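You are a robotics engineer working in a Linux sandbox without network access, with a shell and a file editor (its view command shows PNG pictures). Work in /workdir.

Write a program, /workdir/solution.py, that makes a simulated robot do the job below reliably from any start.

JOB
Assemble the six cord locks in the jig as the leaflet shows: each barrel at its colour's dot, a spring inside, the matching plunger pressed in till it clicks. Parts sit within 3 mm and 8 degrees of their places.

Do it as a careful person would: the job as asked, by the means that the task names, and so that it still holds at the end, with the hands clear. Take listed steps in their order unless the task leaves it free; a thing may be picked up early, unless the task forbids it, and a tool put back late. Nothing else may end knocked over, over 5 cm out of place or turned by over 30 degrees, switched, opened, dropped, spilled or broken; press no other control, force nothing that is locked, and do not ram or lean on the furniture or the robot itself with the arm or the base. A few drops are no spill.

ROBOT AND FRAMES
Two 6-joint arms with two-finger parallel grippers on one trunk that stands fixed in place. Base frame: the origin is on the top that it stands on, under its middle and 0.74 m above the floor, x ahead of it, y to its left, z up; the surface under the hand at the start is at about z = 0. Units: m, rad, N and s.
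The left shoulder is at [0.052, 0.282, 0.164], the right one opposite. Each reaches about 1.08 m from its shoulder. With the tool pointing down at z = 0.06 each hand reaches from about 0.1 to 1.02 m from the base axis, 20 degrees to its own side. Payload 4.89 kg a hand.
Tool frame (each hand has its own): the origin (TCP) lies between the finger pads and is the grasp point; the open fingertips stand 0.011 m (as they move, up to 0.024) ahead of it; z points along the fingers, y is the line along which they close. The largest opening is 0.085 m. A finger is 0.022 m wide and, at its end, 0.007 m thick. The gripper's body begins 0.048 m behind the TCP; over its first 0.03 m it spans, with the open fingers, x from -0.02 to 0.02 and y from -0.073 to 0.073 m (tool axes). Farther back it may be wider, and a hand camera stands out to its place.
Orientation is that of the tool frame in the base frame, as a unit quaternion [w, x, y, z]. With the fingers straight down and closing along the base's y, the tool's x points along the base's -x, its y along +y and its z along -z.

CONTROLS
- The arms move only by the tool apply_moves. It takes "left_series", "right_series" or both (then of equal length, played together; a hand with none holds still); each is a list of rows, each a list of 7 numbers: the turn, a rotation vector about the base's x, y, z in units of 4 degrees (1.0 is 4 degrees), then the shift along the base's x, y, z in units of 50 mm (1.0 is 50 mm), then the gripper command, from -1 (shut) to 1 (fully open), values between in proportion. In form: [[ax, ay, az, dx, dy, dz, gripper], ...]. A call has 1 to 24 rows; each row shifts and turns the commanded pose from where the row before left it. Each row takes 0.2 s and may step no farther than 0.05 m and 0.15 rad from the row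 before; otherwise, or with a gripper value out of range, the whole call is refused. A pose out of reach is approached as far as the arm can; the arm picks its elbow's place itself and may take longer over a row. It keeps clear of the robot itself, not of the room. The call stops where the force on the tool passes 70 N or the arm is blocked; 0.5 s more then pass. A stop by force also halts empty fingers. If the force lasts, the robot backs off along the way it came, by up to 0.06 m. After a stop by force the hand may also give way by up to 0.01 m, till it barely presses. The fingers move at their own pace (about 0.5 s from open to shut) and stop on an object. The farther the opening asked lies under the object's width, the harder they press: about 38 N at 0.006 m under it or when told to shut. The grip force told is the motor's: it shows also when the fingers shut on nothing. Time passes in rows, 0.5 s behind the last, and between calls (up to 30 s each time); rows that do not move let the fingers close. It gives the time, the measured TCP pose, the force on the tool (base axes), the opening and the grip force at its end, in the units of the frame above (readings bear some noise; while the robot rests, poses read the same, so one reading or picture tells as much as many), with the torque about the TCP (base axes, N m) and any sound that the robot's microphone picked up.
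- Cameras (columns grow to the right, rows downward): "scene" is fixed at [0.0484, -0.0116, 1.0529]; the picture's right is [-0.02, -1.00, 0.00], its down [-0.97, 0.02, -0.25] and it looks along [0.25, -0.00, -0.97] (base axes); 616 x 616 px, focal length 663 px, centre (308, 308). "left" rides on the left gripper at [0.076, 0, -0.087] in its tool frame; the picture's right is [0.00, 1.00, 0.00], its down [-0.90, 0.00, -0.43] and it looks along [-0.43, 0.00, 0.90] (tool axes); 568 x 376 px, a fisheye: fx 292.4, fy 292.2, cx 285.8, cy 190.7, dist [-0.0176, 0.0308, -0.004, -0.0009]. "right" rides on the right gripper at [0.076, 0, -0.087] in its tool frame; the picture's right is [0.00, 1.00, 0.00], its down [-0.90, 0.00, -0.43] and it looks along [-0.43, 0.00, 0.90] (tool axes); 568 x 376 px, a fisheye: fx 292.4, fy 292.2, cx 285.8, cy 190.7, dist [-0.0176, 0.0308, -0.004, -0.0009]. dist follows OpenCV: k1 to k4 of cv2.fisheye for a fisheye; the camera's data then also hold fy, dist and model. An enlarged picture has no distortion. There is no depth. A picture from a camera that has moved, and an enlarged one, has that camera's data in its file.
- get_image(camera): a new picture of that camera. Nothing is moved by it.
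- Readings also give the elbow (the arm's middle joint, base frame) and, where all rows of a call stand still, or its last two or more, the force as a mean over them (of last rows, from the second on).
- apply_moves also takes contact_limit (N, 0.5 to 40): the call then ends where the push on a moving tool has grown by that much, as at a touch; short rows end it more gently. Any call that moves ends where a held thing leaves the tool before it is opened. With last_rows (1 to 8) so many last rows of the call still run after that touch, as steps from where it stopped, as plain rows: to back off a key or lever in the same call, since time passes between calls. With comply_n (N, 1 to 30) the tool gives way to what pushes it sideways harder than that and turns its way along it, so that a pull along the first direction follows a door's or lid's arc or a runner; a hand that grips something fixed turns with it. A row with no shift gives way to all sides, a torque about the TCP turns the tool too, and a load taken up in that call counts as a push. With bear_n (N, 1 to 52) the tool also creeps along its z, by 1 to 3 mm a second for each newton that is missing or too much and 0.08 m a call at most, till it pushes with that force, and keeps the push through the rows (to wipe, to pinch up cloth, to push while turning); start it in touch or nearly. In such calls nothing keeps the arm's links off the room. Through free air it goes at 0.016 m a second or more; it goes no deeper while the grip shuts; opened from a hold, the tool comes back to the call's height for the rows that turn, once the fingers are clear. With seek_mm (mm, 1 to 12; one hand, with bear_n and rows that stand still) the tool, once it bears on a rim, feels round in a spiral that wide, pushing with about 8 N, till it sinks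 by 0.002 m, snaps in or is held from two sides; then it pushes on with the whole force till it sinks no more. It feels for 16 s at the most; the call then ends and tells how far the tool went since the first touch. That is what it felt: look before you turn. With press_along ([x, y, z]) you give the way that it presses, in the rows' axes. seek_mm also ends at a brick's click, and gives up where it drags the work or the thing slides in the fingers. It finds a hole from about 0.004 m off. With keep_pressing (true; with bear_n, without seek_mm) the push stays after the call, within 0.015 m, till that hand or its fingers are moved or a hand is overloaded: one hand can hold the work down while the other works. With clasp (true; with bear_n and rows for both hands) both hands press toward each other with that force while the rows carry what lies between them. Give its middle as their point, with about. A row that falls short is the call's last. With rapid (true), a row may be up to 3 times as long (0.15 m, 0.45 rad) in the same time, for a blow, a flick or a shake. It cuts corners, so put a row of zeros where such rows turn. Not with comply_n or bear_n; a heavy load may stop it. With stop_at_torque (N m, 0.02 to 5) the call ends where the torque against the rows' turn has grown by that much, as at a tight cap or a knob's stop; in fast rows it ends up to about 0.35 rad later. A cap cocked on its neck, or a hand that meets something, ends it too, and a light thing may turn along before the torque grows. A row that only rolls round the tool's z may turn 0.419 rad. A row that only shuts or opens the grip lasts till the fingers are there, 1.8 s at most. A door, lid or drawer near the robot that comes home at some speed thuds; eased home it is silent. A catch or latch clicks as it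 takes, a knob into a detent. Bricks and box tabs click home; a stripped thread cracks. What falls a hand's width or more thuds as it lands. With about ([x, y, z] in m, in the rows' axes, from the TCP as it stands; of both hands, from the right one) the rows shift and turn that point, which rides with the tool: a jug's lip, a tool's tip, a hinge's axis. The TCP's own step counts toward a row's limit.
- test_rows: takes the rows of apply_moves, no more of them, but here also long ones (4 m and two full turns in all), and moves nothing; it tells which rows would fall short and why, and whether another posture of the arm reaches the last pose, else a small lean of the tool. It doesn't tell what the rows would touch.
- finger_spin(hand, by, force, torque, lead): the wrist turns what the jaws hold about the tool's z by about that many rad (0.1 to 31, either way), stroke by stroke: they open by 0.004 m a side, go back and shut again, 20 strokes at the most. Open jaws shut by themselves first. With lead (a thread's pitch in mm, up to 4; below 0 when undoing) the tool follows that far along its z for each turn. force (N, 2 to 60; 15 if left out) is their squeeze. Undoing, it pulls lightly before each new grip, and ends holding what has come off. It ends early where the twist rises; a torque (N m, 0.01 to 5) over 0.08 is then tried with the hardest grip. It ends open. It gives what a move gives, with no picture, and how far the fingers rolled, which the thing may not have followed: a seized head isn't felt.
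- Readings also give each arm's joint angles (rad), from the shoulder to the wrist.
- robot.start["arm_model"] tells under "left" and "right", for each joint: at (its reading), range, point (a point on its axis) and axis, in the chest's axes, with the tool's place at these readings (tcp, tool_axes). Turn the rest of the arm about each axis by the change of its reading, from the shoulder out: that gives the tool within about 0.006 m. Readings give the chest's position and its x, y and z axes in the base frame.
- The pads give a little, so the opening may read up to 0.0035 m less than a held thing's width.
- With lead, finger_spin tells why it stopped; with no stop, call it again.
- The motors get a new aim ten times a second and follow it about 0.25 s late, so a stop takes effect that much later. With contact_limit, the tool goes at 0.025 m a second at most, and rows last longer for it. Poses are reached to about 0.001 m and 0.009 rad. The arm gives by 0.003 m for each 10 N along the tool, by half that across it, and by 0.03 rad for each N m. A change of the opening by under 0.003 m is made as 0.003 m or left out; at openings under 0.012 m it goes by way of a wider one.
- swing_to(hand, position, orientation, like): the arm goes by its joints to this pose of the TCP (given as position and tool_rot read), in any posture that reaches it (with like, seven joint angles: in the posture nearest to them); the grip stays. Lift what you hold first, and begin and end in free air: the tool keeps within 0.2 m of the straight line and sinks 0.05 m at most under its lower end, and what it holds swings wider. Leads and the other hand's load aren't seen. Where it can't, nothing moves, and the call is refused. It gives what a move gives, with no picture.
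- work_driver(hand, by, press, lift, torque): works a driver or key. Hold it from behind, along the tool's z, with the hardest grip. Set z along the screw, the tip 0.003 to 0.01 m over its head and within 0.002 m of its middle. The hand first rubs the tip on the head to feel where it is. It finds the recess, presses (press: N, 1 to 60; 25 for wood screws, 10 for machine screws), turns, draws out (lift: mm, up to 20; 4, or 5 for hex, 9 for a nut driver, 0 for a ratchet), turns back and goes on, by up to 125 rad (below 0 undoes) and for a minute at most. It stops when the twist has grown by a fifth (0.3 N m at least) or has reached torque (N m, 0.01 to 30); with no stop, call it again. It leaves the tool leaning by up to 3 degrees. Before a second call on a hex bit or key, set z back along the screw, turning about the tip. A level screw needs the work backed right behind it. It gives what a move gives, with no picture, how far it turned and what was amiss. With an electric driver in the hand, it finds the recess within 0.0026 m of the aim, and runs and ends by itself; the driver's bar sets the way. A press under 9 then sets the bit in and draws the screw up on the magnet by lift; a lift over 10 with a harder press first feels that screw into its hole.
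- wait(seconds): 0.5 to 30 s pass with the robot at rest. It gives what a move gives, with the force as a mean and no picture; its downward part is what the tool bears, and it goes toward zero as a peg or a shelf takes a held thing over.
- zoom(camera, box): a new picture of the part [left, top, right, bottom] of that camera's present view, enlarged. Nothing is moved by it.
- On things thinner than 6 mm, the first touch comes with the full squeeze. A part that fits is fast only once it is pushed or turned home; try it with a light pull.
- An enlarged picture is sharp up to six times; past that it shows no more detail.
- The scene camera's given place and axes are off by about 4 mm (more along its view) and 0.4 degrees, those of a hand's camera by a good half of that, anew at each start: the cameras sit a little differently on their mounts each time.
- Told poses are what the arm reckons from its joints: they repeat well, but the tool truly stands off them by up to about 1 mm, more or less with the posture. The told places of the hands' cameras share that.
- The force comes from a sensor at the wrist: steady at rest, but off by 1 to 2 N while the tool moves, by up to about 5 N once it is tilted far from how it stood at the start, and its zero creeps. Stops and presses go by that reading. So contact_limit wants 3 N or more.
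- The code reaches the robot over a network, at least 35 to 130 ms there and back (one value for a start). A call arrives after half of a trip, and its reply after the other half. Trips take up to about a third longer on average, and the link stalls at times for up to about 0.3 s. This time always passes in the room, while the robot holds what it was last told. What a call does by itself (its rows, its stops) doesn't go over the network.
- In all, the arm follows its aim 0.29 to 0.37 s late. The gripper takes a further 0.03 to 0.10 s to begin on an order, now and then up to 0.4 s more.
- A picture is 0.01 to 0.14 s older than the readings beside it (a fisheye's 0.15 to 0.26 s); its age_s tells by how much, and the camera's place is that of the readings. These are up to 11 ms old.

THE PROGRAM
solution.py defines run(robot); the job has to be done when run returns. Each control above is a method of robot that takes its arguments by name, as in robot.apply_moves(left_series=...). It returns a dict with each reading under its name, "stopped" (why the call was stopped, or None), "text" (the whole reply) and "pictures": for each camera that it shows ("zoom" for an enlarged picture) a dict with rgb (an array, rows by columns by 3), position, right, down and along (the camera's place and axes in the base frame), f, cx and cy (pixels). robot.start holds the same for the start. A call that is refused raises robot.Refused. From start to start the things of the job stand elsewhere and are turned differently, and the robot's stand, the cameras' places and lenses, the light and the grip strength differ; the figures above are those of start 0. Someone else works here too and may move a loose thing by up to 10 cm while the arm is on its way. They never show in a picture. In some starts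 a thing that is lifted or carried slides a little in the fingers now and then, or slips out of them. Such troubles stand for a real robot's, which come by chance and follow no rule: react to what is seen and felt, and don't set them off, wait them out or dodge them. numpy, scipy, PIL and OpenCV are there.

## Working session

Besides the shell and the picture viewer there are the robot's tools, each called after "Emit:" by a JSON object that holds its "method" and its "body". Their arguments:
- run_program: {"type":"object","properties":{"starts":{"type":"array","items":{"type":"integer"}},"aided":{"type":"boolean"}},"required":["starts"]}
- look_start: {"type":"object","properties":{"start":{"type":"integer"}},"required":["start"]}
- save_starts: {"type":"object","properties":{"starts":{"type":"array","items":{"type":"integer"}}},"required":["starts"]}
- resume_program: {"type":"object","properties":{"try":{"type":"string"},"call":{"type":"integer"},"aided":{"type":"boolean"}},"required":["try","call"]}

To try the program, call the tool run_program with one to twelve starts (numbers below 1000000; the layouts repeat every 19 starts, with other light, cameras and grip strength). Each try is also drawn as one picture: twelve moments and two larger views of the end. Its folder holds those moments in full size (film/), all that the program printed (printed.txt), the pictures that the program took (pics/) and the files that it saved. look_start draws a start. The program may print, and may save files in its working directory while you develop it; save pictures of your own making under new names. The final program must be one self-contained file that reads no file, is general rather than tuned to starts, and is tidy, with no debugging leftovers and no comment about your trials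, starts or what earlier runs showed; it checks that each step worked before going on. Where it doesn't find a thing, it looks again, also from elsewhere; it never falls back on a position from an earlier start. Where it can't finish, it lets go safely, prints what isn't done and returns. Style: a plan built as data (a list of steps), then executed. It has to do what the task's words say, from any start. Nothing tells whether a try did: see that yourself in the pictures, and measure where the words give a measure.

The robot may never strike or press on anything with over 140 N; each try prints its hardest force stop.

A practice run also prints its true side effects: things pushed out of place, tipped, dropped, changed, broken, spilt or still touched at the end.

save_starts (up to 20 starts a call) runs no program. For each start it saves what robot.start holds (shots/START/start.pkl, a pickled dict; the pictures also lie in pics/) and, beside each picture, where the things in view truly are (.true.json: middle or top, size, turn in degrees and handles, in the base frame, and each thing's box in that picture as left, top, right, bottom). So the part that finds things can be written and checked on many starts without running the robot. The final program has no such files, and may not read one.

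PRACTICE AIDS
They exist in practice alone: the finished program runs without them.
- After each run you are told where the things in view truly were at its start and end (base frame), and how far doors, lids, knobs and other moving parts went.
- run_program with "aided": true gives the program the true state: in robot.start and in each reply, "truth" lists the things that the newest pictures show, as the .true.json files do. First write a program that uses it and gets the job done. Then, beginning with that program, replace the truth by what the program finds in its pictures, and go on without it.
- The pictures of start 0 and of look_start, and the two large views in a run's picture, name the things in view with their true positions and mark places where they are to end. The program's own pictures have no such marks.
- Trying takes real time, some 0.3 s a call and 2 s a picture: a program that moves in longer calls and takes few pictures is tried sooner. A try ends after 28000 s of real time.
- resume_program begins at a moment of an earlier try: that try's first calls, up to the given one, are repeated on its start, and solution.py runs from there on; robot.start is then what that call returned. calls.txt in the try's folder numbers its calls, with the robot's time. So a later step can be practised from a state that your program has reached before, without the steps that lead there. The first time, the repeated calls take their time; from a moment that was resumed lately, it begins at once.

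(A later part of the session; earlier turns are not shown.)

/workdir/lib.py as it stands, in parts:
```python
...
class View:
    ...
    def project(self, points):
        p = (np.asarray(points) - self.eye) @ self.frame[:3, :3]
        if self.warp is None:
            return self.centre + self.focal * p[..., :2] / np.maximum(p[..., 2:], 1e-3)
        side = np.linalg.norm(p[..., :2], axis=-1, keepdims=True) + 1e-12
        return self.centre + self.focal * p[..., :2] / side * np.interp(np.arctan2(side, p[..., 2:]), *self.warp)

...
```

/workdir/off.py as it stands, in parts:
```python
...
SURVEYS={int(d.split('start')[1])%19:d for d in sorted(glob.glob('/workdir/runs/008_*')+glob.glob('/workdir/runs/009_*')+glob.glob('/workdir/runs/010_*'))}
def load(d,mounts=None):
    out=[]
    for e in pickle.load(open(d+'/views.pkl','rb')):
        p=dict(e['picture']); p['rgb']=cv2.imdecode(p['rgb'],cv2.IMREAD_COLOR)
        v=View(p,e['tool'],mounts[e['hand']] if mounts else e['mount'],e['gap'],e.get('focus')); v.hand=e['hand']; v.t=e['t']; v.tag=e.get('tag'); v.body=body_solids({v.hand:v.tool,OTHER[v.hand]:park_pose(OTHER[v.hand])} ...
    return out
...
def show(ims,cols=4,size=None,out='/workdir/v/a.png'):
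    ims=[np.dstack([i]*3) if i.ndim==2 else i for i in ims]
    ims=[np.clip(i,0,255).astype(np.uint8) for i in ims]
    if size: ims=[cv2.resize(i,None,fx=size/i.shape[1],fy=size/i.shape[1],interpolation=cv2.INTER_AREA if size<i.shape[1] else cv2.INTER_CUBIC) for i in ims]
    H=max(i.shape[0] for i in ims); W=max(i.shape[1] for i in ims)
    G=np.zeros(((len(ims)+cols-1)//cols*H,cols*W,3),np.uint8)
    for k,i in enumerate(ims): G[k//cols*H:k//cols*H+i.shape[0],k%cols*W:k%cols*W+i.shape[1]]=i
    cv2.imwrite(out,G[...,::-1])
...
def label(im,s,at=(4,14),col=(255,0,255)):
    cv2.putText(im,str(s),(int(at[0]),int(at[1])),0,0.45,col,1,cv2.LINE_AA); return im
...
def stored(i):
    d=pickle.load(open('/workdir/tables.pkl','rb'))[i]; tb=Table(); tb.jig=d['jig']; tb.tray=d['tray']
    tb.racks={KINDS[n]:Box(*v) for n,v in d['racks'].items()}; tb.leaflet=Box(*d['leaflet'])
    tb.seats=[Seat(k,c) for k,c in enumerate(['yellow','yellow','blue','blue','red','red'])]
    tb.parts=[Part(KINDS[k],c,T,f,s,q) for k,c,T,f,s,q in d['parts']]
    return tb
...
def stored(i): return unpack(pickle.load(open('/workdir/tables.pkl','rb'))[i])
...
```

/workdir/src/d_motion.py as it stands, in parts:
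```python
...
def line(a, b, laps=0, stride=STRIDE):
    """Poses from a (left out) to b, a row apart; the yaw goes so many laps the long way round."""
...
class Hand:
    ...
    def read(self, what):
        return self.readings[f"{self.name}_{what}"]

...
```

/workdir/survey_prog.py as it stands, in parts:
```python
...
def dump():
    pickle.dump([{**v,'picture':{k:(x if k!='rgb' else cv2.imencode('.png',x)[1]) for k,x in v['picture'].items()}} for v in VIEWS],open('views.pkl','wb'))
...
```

```bash
cd /workdir; sed -n '11,42p' runs/015_start15/log.txt | cut -c1-150; grep -n ">>" runs/015_start15/log.txt | cut -c1-130 | awk '{$1="";$2="";$3="";print}' | sed 's/row [0-9]*//' | sort | uniq -c | sort -rn | head; grep -B1 -m8 "blocked" runs/015_start15/log.txt | cut -c1-90; grep -m3 "70\|force" runs/015_start15/log.txt | grep ">>" | cut -c1-400
```

```text
[86 v16 c67] feel -1.8000000000000003 0.0 short 8.9 of 10.0
[90 v16 c71] feel 0.0 1.5 short 7.9 of 10.0
[94 v16 c75] feel 0.0 -1.5 short 6.9 of 10.0
[99 v16 c79] feel 3.5 0.0 short 9.7 of 10.0
[103 v16 c83] feel -3.5 0.0 short 10.0 of 10.0
[107 v17 c87] held [-0.  -0.1 -0.1] [-0.   0.3  1.1] share 0.98
[107 v17 c87] seat [ 0.   0.4 -0. ] share 1.00
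[111 v17 c90] feel 0.0 0.0 short 0.1 of 10.0
[117 v18 c95] content 0 share 1.00 off 0.9 0 dark 0.15 ring -0.2
[117 v18 c95] yellow barrel for seat 2 (yellow) at [392.  327.8  17.2] left c0.5 90/0>-90/-0 
[128 v19 c100] refit [0.6 2.7 0. ] 7 q 0.97
[134 v19 c105] grip gap 14.7 of 14.9 F 20.5 off [-0.  -0.   0.1]
[144 v20 c110] held [0.1 0.1 0.1] [-0.   0.3  0.9] share 0.94
[144 v20 c110] seat [ 0.   0.3 -0. ] share 1.00
[148 v20 c113] feel 0.0 0.0 short -0.0 of 10.0
[153 v21 c118] content 1 share 1.00 off 0.5 1 dark 0.16 ring -0.2
[153 v21 c118] blue barrel for seat 3 (blue) at [399.  418.1  17.2] left c0.5 -72/0>-90/-0 
[159 v22 c122] refit [ 0.6  0.9 -0. ] -2 q 1.00
[166 v22 c127] grip gap 14.7 of 14.9 F 20.4 off [1.2 0.  0.2]
[171 v23 c131] held [-0. -0. -0.] [ 0.   0.3 -0.2] share 1.00
[171 v23 c131] seat [ 0.2  0.2 -0. ] share 1.00
[175 v23 c134] feel 0.0 0.0 short 7.2 of 10.0
[179 v23 c138] feel 1.8000000000000003 0.0 short 7.7 of 10.0
[184 v23 c142] feel -1.8000000000000003 0.0 short 7.2 of 10.0
[188 v23 c146] feel 0.0 1.5 short 7.9 of 10.0
[193 v23 c150] feel 0.0 -1.5 short -0.1 of 10.0
[198 v24 c155] content 2 share 1.00 off 1.1 1 dark 0.12 ring -0.5
[198 v24 c155] blue barrel for seat 4 (blue) at [346.4 333.3  17.2] left c0.5 90/0>-90/-0 
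[207 v25 c160] refit [ 1.2  0.9 -0. ] -1 q 1.00
[214 v25 c165] grip gap 14.7 of 14.9 F 20.2 off [-0.6 -0.   1.3]
[223 v25 c169] !! fit the barrel at seat 4 (blue): the arm fell short
[240 v27 c180] inspect blue barrel -> blue barrel [430.  101.   13.6] axis [-0. -0.  1.] x [-0.  1.  0.] q 0.92
     31    >> apply_moves heard=None stopped=stopped in  (right hand): the arm was blocked (hand on something out
     20    >> apply_moves heard=None stopped=stopped in  (right hand): the arm was blocked (hand on something outs
     18    >> apply_moves heard=None stopped=stopped in  (right hand): the arm was blocked (hand on something ou
     13    >> apply_moves heard=None stopped=stopped in  (left hand): the arm was blocked (hand on something outs
      9    >> apply_moves heard=None stopped=stopped in  (right hand): the arm was blocked; the commanded pose is
      8    >> apply_moves heard=None stopped=stopped in  (left hand): the arm was blocked (hand on something outsi
      5    >> apply_moves heard=None stopped=stopped in  (right hand): the arm was blocked (hand on something o
      3    >> apply_moves heard=None stopped=stopped in  (right hand): the force on the tool passed its limit at
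      3    >> apply_moves heard=None stopped=stopped in  (left hand): the arm was blocked (hand on something out
      3    >> apply_moves heard=None stopped=stopped in  (left hand): the arm was blocked (hand on something ou
[984 v127 c698] search 0.40 -0.17 for [('plunger', 'yellow')]
[988 v127 c700] >> apply_moves heard=None stopped=stopped in row 12 (right hand): the arm 
--
[1015 v131 c713] search 0.40 -0.34 for [('plunger', 'yellow')]
[1015 v131 c714] >> apply_moves heard=None stopped=stopped in row 12 (right hand): the arm
--
[1045 v136 c732] search 0.57 -0.34 for [('plunger', 'yellow')]
[1045 v136 c733] >> apply_moves heard=None stopped=stopped in row 13 (right hand): the arm
--
[1074 v139 c746] search 0.40 -0.51 for [('plunger', 'yellow')]
[1077 v139 c748] >> apply_moves heard=None stopped=stopped in row 13 (right hand): the arm
--
[1096 v142 c759] search 0.57 -0.51 for [('plunger', 'yellow')]
[1099 v142 c761] >> apply_moves heard=None stopped=stopped in row 12 (right hand): the arm
[1104 v142 c762] search 0.57 0.34 for [('plunger', 'yellow')]
[1107 v142 c764] >> apply_moves heard=None stopped=stopped in row 12 (left hand): the arm 
--
[1128 v144 c773] search 0.40 0.51 for [('plunger', 'yellow')]
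[1128 v144 c774] >> apply_moves heard=None stopped=stopped in row 13 (left hand): the arm 
--
[1136 v145 c778] search 0.57 0.51 for [('plunger', 'yellow')]
[1136 v145 c779] >> apply_moves heard=None stopped=stopped in row 7 (left hand): the arm w
```

View /workdir/runs/015_start15/film.png

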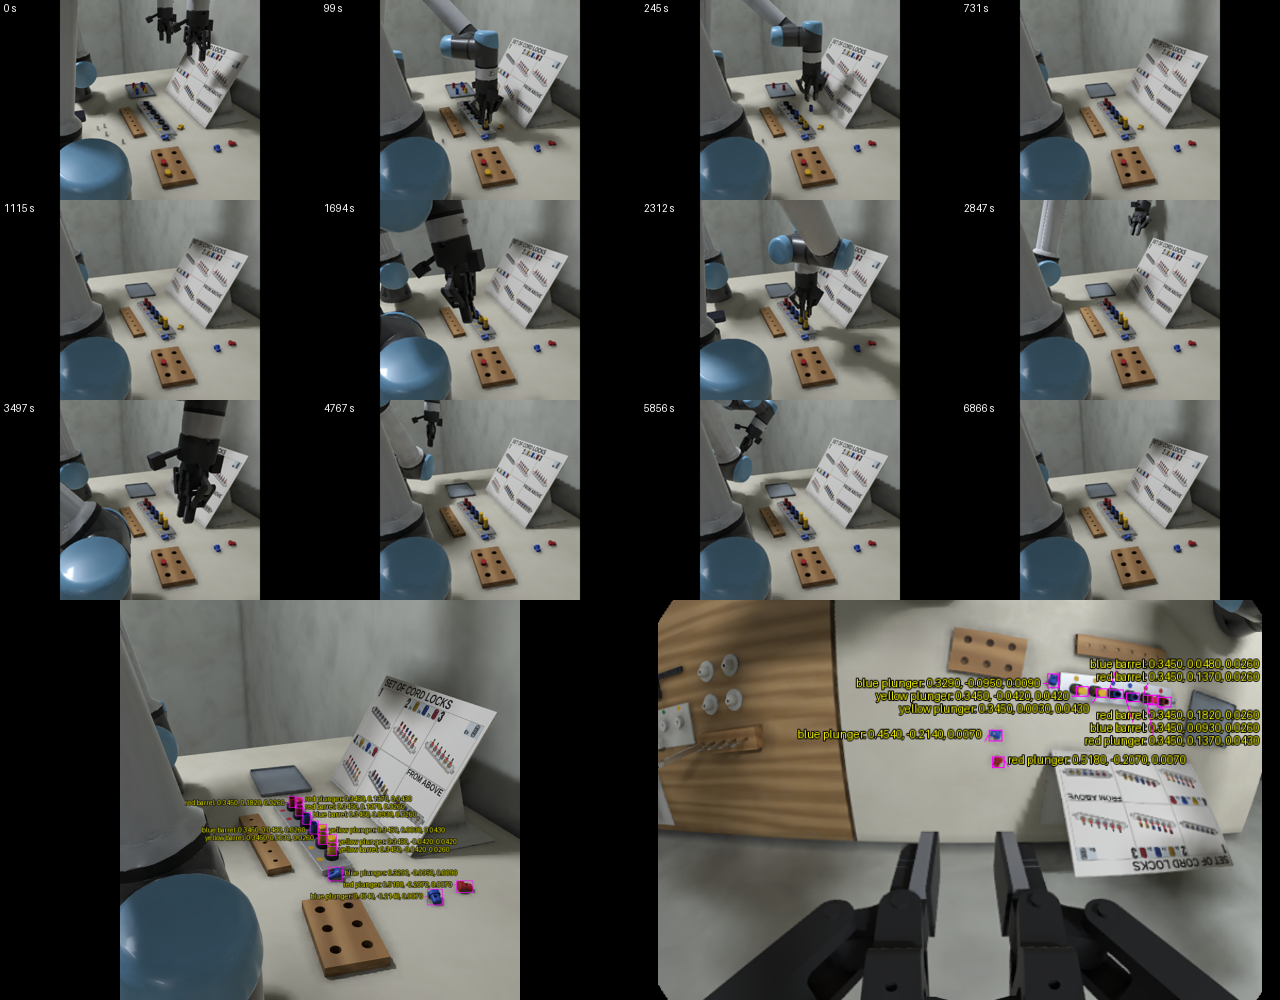

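```bash
cd /workdir
cat > t8.py <<'EOF'
exec(open('off.py').read())
ims=[]
for i in range(19):
    j=json.load(open(f'shots/{i}/pics/000_scene.json')); im=cv2.imread(f'shots/{i}/pics/000_scene.png')[...,::-1]
    xs=np.arange(1.0,-0.2,-0.005); ys=np.arange(0.6,-0.6,-0.005)
    P=np.stack([*np.meshgrid(xs,ys,indexing='ij'),np.zeros((len(xs),len(ys)))],-1)-j['position']
    u=j['cx']+j['f']*(P@j['right'])/(P@j['along']); v=j['cy']+j['f']*(P@j['down'])/(P@j['along'])
    o=cv2.remap(np.ascontiguousarray(im),u.astype(np.float32),v.astype(np.float32),cv2.INTER_LINEAR)
    for x in (0.6,0.7,0.8): cv2.line(o,(0,int((1-x)/0.005)),(25,int((1-x)/0.005)),(255,0,0),1); cv2.line(o,(215,int((1-x)/0.005)),(240,int((1-x)/0.005)),(255,0,0),1)
    ims.append(label(o[:150],i))
show(ims,5,300)
EOF
python3 t8.py; grep -n "blocked\|limit at" runs/015_start15/log.txt | sed -n '1p;100p' | cut -c1-420; grep "limit at" runs/015_start15/log.txt | cut -c1-330; head -c 600 runs/015_start15/calls.txt
```

```text
194:[988 v127 c700] >> apply_moves heard=None stopped=stopped in row 12 (right hand): the arm was blocked (hand on something outside); the commanded pose is now the measured one
1330:[6693 v1085 c4448] >> apply_moves heard=None stopped=stopped in row 13 (right hand): the arm was blocked (hand on something outside); the commanded pose is now the measured one
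[4577 v720 c3106] >> apply_moves heard=None stopped=stopped in row 11 (right hand): the force on the tool passed its limit at 70 N (the readings are from after the stop); the commanded pose is now the measured one
[5421 v886 c3673] >> apply_moves heard=None stopped=stopped in row 11 (right hand): the force on the tool passed its limit at 70 N (the readings are from after the stop); the commanded pose is now the measured one
[6858 v1103 c4544] >> apply_moves heard=None stopped=stopped in row 8 (right hand): the force on the tool passed its limit at 70 N (the readings are from after the stop); the commanded pose is now the measured one
1 2.7 s apply_moves
2 6.2 s apply_moves
3 7.3 s wait
4 7.5 s zoom
5 7.7 s get_image
6 8.8 s wait
7 9.0 s zoom
8 9.1 s get_image
9 11.6 s apply_moves
10 12.7 s wait
11 12.8 s zoom
12 14.6 s apply_moves
13 15.7 s wait
14 15.8 s zoom
15 18.0 s apply_moves
16 19.1 s wait
17 19.3 s zoom
18 21.0 s apply_moves
19 22.2 s wait
20 22.3 s zoom
21 24.4 s apply_moves
22 25.6 s wait
23 25.7 s zoom
24 27.5 s apply_moves
25 28.6 s wait
26 28.8 s zoom
27 31.7 s apply_moves
28 34.1 s apply_moves
29 35.2 s wait
30 35.4 s zoom
31 37.1 s apply_moves
32 38.2 s wait
33 38.4 s zoom
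34 40.6 s apply_moves
35 41.8 s wai
```

View /workdir/v/a.png

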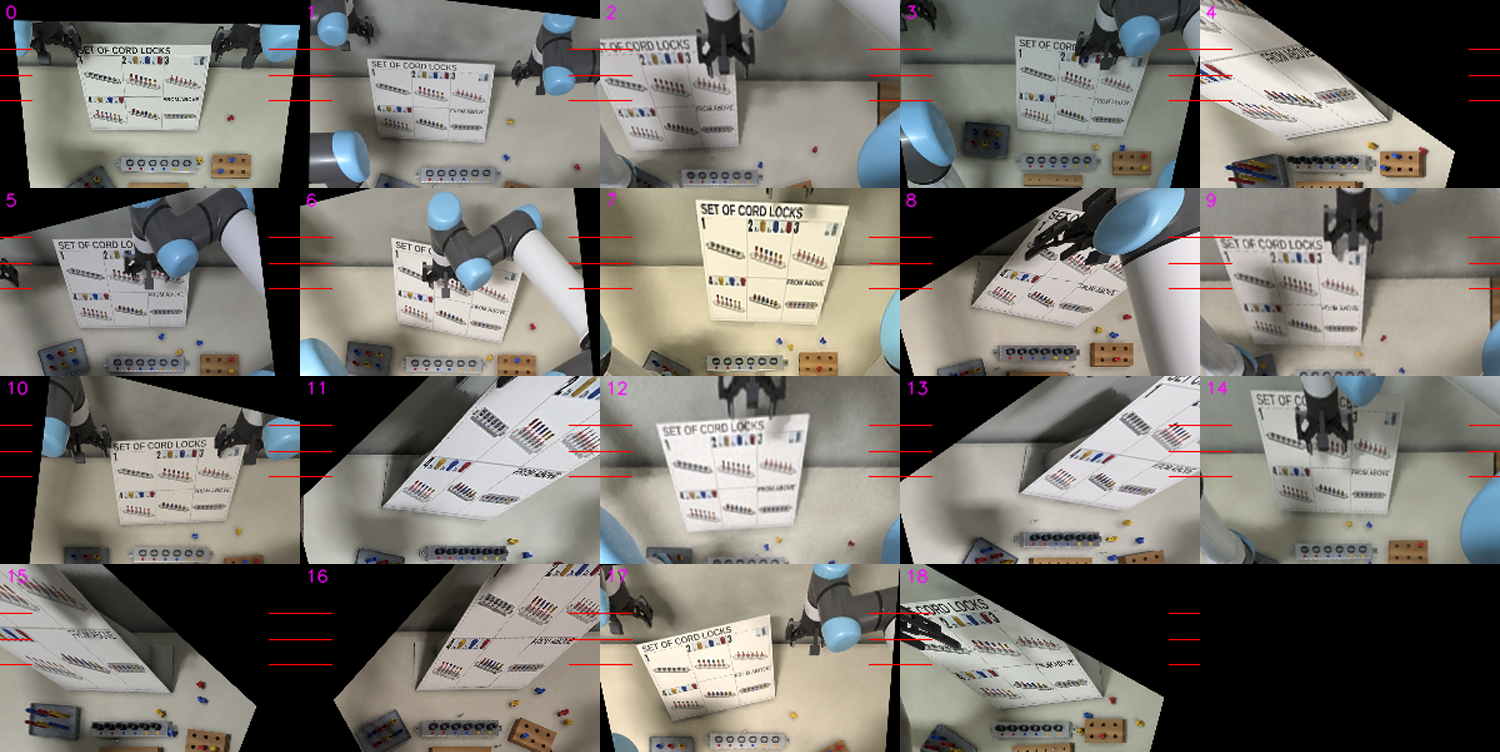

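```bash
cd /workdir && cat > t8.py <<'EOF'
exec(open('off.py').read())
ims=[]
for i in (2,9,10,0,13,14):
    V=[v for v in load(SURVEYS[i]) if v.warp is not None]
    for v in V:
        im=v.rgb.copy()
        for y in (-0.6,0.6):
            p=v.project(np.c_[np.linspace(0,0.6,30),np.full(30,y),np.zeros(30)]); cv2.polylines(im,[p.astype(np.int32)],False,(255,0,0),1)
        x=stored(i).jig[0,3]+0.39
        p=v.project(np.c_[np.full(30,x),np.linspace(-0.6,0.6,30),np.zeros(30)]); cv2.polylines(im,[p.astype(np.int32)],False,(255,0,0),1)
        ims.append(label(im[:300],f'{i} {v.hand}'))
show(ims,4,390)
EOF
python3 t8.py
```

```text
(no output)
```

View /workdir/v/a.png

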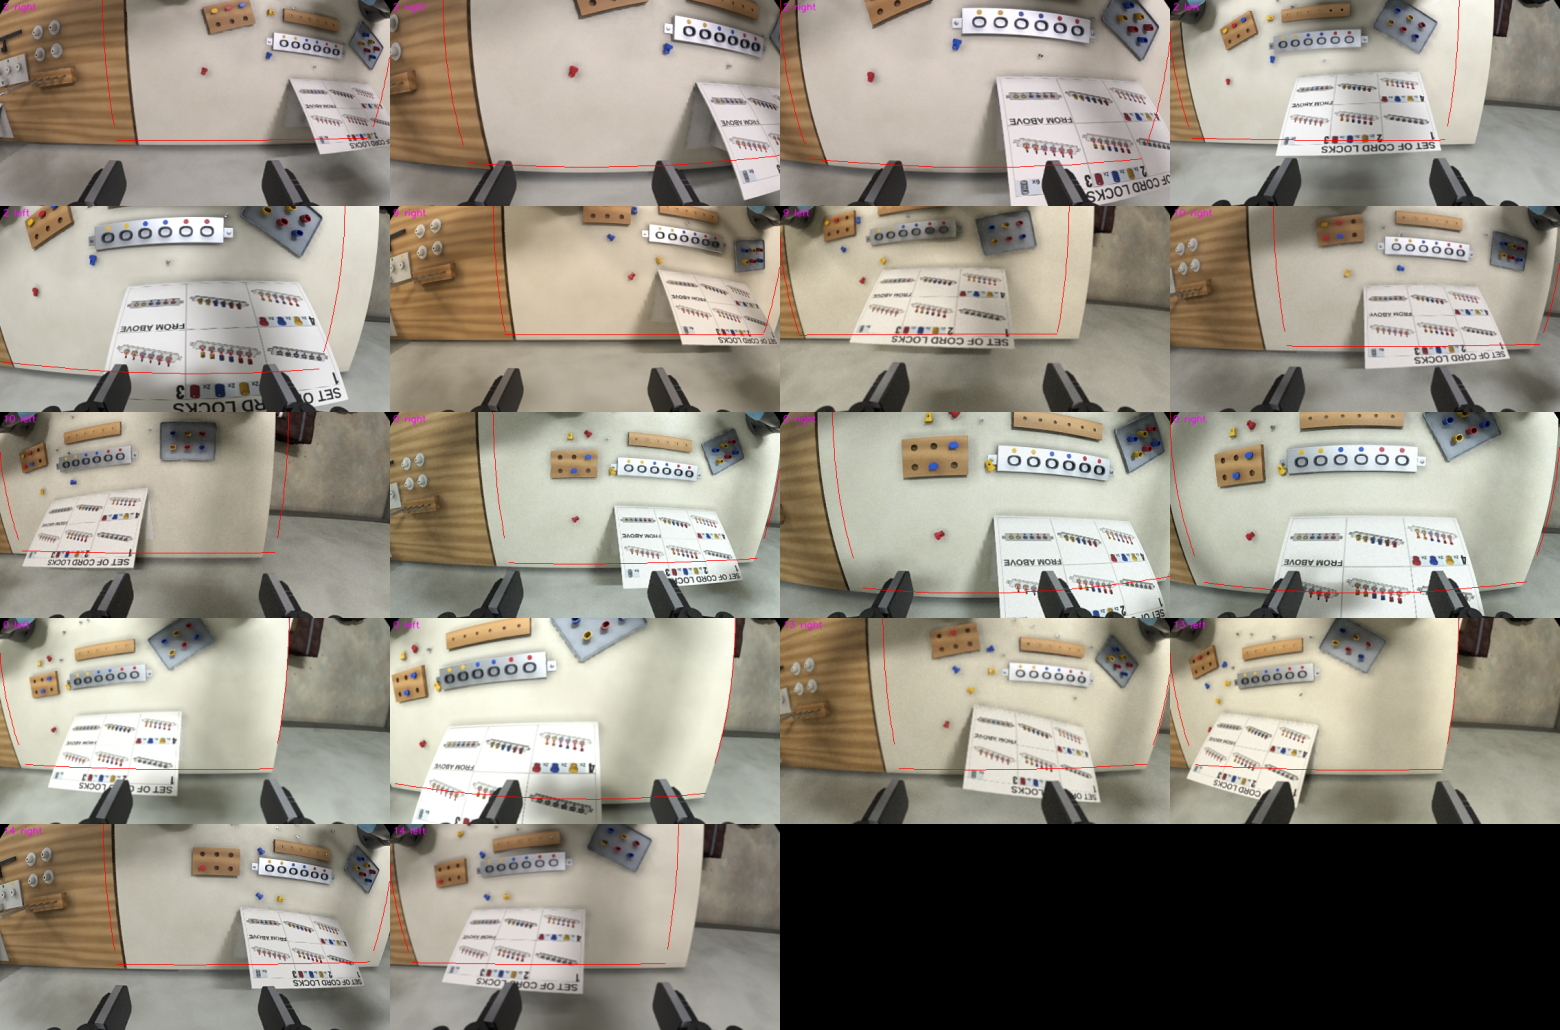

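```bash
cd /workdir && grep -n "seat 3 (blue)" runs/015_start15/log.txt | head -5 | cut -c1-80; awk '/inspect blue plunger/{f=1} f{print; n++} n>12{exit}' runs/015_start15/log.txt | cut -c1-190; echo ...; grep -v "search\|feel\|blocked" runs/015_start15/log.txt | sed -n '112,135p' | cut -c1-170; grep -v "search" runs/015_start15/log.txt | tail -42 | head -22 | cut -c1-150; python3 - <<'EOF'
import pickle
V=pickle.load(open('runs/015_start15/views.pkl','rb'))
keep=[v if (k<63 or v['tag'] not in('search','survey')) else {**v,'picture':V[0]['picture']} for k,v in enumerate(V)]
pickle.dump(keep,open('runs/015_start15/views.pkl','wb'))
EOF
rm -rf runs/015_start15/pics; du -sh runs; df -h /workdir | tail -1
```

```text
27:[153 v21 c118] blue barrel for seat 3 (blue) at [399.  418.1  17.2] left c0.5
101:[476 v47 c368] steel spring for seat 3 (blue) at [114.4  61.7   8. ] left c0
1206:[5873 v974 c3977] blue plunger for seat 3 (blue) at [321.6 -91.6   9. ] rig
1209:[5893 v975 c3987] !! fit the plunger at seat 3 (blue): it is not in the fin
1211:[5945 v986 c4026] !! fit the plunger at seat 3 (blue): the arm fell short
[5873 v974 c3977] inspect blue plunger -> blue plunger [321.6 -91.6   9. ] axis [ 0.9 -0.3  0.3] x [0.3 1.  0.1] q 0.94
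[5873 v974 c3977] blue plunger for seat 3 (blue) at [321.6 -91.6   9. ] right c3.7 73/0>45/0 STAGE
[5887 v975 c3982] refit [ 0.4 -0.1 -0. ] 0 q 0.98
[5893 v975 c3987] grip gap 19.5 of 25.2 F 14.8 off [-0.6  0.   1.9]
[5893 v975 c3987] !! fit the plunger at seat 3 (blue): it is not in the fingers
[5942 v986 c4025] >> apply_moves heard=None stopped=stopped in row 9 (right hand): the arm was blocked (hand on something outside); the commanded pose is now the measured one
[5945 v986 c4026] !! fit the plunger at seat 3 (blue): the arm fell short
[5949 v987 c4030] >> apply_moves heard=None stopped=stopped in row 9 (right hand): the arm was blocked (hand on something outside); the commanded pose is now the measured one
[5954 v987 c4031] !! fit the plunger at seat 3 (blue): the arm fell short
[5957 v988 c4035] >> apply_moves heard=None stopped=stopped in row 9 (right hand): the arm was blocked (hand on something outside); the commanded pose is now the measured one
[5962 v988 c4036] !! fit the plunger at seat 3 (blue): the arm fell short
[5965 v989 c4040] >> apply_moves heard=None stopped=stopped in row 9 (right hand): the arm was blocked (hand on something outside); the commanded pose is now the measured one
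[5970 v989 c4041] !! fit the plunger at seat 3 (blue): the arm fell short
...
[1304 v155 c912] refit [-0.1 -0.   0. ] 2 q 0.99
[1311 v155 c917] grip gap 14.7 of 14.9 F 24.9 off [ 0.  0. -1.]
[1315 v156 c921] held [-0.2 -0.1 -0. ] [-0.  -0.3 -0.4] share 0.93
[1315 v156 c921] seat [ 0.5  0.9 -0. ] share 0.72
[1349 v157 c953] held [-2.2 -0.1 -1.8] [ 0.  -0.  -1.4] share 0.19
[1349 v157 c953] seat [ 0.4  0.8 -0. ] share 0.71
[1361 v158 c964] content 0 share 0.41 off 0.2 4 dark 1.04 ring -0.0
[1361 v158 c964] !! fit the plunger at seat 1 (yellow): it does not sit in its seat
[1756 v221 c1192] inspect yellow plunger -> yellow barrel [ 315.1 -606.6   13.2] axis [-0.  0.  1.] x [-0.3  1.  -0. ] q 0.00
[1756 v221 c1192] !! fit the plunger at seat 1 (yellow): the yellow plunger is not where it seemed to be
[1827 v238 c1245] inspect yellow plunger -> yellow barrel [ 153.2 -600.8   13.2] axis [-0. -0.  1.] x [-0.3  0.9  0. ] q 0.00
[1827 v238 c1245] !! fit the plunger at seat 1 (yellow): the yellow plunger is not where it seemed to be
[1887 v252 c1289] inspect yellow plunger -> yellow barrel [ 154.4 -600.4   10. ] axis [-0.5  0.9  0. ] x [-0.9 -0.5 -0. ] q 0.01
[1887 v252 c1289] !! fit the plunger at seat 1 (yellow): the yellow plunger is not where it seemed to be
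[1972 v271 c1350] >> apply_moves heard=thud stopped=stopped in row 14 (right hand): the held thing left the tool; the commanded pose is now the measured one
[2093 v296 c1431] inspect yellow plunger -> yellow plunger [ 463.2 -319.5    7.1] axis [-0.2 -1.   0.2] x [ 1.  -0.3 -0.1] q 0.96
[2093 v296 c1431] yellow plunger for seat 1 (yellow) at [ 463.2 -319.5    7.1] right c2.1 -104/40>8/-40 
[2100 v297 c1435] refit [-0.7 -0.3  0. ] 0 q 0.98
[2106 v297 c1440] grip gap 19.5 of 20.0 F 24.2 off [-0.7 -0.  -0.3]
[2113 v298 c1444] held [-0.  0.  0.] [-0.  0.  0.] share 0.00
[2113 v298 c1444] seat [0.9 0.5 0. ] share 0.85
[2148 v299 c1476] held [ 0. -0.  0.] [-0. -0.  0.] share 0.00
[2148 v299 c1476] seat [0.9 0.4 0. ] share 0.85
[2181 v300 c1507] held [-0.  0.  0.] [-0. -0. -0.] share 0.00
[6078 v1002 c4112] feel 0.0 0.0 short 0.4 of 8.0
[6088 v1003 c4118] content 4 share 0.40 off 0.6 3 dark 1.05 ring 0.2
[6088 v1003 c4118] !! fit the plunger at seat 5 (red): it does not sit in its seat
[6106 v1007 c4132] !! fit the plunger at seat 5 (red): the arm fell short
[6581 v1074 c4393] >> apply_moves heard=None stopped=stopped in row 11 (right hand): the arm was blocked (hand on something outside); the commanded po
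[6612 v1077 c4408] >> apply_moves heard=None stopped=stopped in row 12 (right hand): the arm was blocked (hand on something outside); the commanded po
[6632 v1079 c4418] >> apply_moves heard=None stopped=stopped in row 11 (right hand): the arm was blocked (hand on something outside); the commanded po
[6639 v1079 c4421] >> apply_moves heard=None stopped=stopped in row 12 (left hand): the arm was blocked (hand on something outside); the commanded pos
[6693 v1085 c4448] >> apply_moves heard=None stopped=stopped in row 13 (right hand): the arm was blocked (hand on something outside); the commanded po
[6702 v1085 c4451] >> apply_moves heard=None stopped=stopped in row 13 (left hand): the arm was blocked (hand on something outside); the commanded pos
[6711 v1085 c4454] >> apply_moves heard=None stopped=stopped in row 12 (right hand): the arm was blocked (hand on something outside); the commanded po
[6718 v1085 c4457] >> apply_moves heard=None stopped=stopped in row 12 (left hand): the arm was blocked (hand on something outside); the commanded pos
[6763 v1090 c4479] >> apply_moves heard=None stopped=stopped in row 8 (right hand): the arm was blocked (hand on something outside); the commanded pos
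[6768 v1090 c4480] !! fit the plunger at seat 5 (red): the arm fell short
[6771 v1091 c4484] >> apply_moves heard=None stopped=stopped in row 8 (right hand): the arm was blocked (hand on something outside); the commanded pos
[6775 v1091 c4485] !! fit the plunger at seat 5 (red): the arm fell short
[6778 v1092 c4489] >> apply_moves heard=None stopped=stopped in row 8 (right hand): the arm was blocked (hand on something outside); the commanded pos
[6782 v1092 c4490] !! fit the plunger at seat 5 (red): the arm fell short
[6785 v1093 c4494] >> apply_moves heard=None stopped=stopped in row 8 (right hand): the arm was blocked (hand on something outside); the commanded pos
[6790 v1093 c4495] !! fit the plunger at seat 5 (red): the arm fell short
[6793 v1094 c4499] >> apply_moves heard=None stopped=stopped in row 8 (right hand): the arm was blocked (hand on something outside); the commanded pos
[6797 v1094 c4500] !! fit the plunger at seat 5 (red): the arm fell short
536M	runs
/dev/vda        252G  2.0G   80G   3% /
```

```bash
cd /workdir && ls && wc -l src/*.py
```

```text
ba.py
ba15.npy
ba2.py
build.sh
dev_log.py
ed.py
exp1.py
exp2.py
exp3.py
exp_base.py
explib.py
fing.py
geo.py
grid.py
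lib.py
lst.py
mont.py
off.py
parts.py
pics
runs
shots
solution.py
src
start0
survey_prog.py
t1.py
t2.py
t3.py
t4.py
t5.py
t6.py
t7.py
t8.py
t_plan.py
t_survey.py
tables.pkl
v
  132 src/a_core.py
  117 src/b_body.py
   72 src/c_camera.py
  123 src/d_motion.py
  149 src/e_fit.py
  123 src/f_parts.py
  218 src/g_table.py
  124 src/h_close.py
  254 src/i_plan.py
  341 src/j_work.py
 1653 total
```

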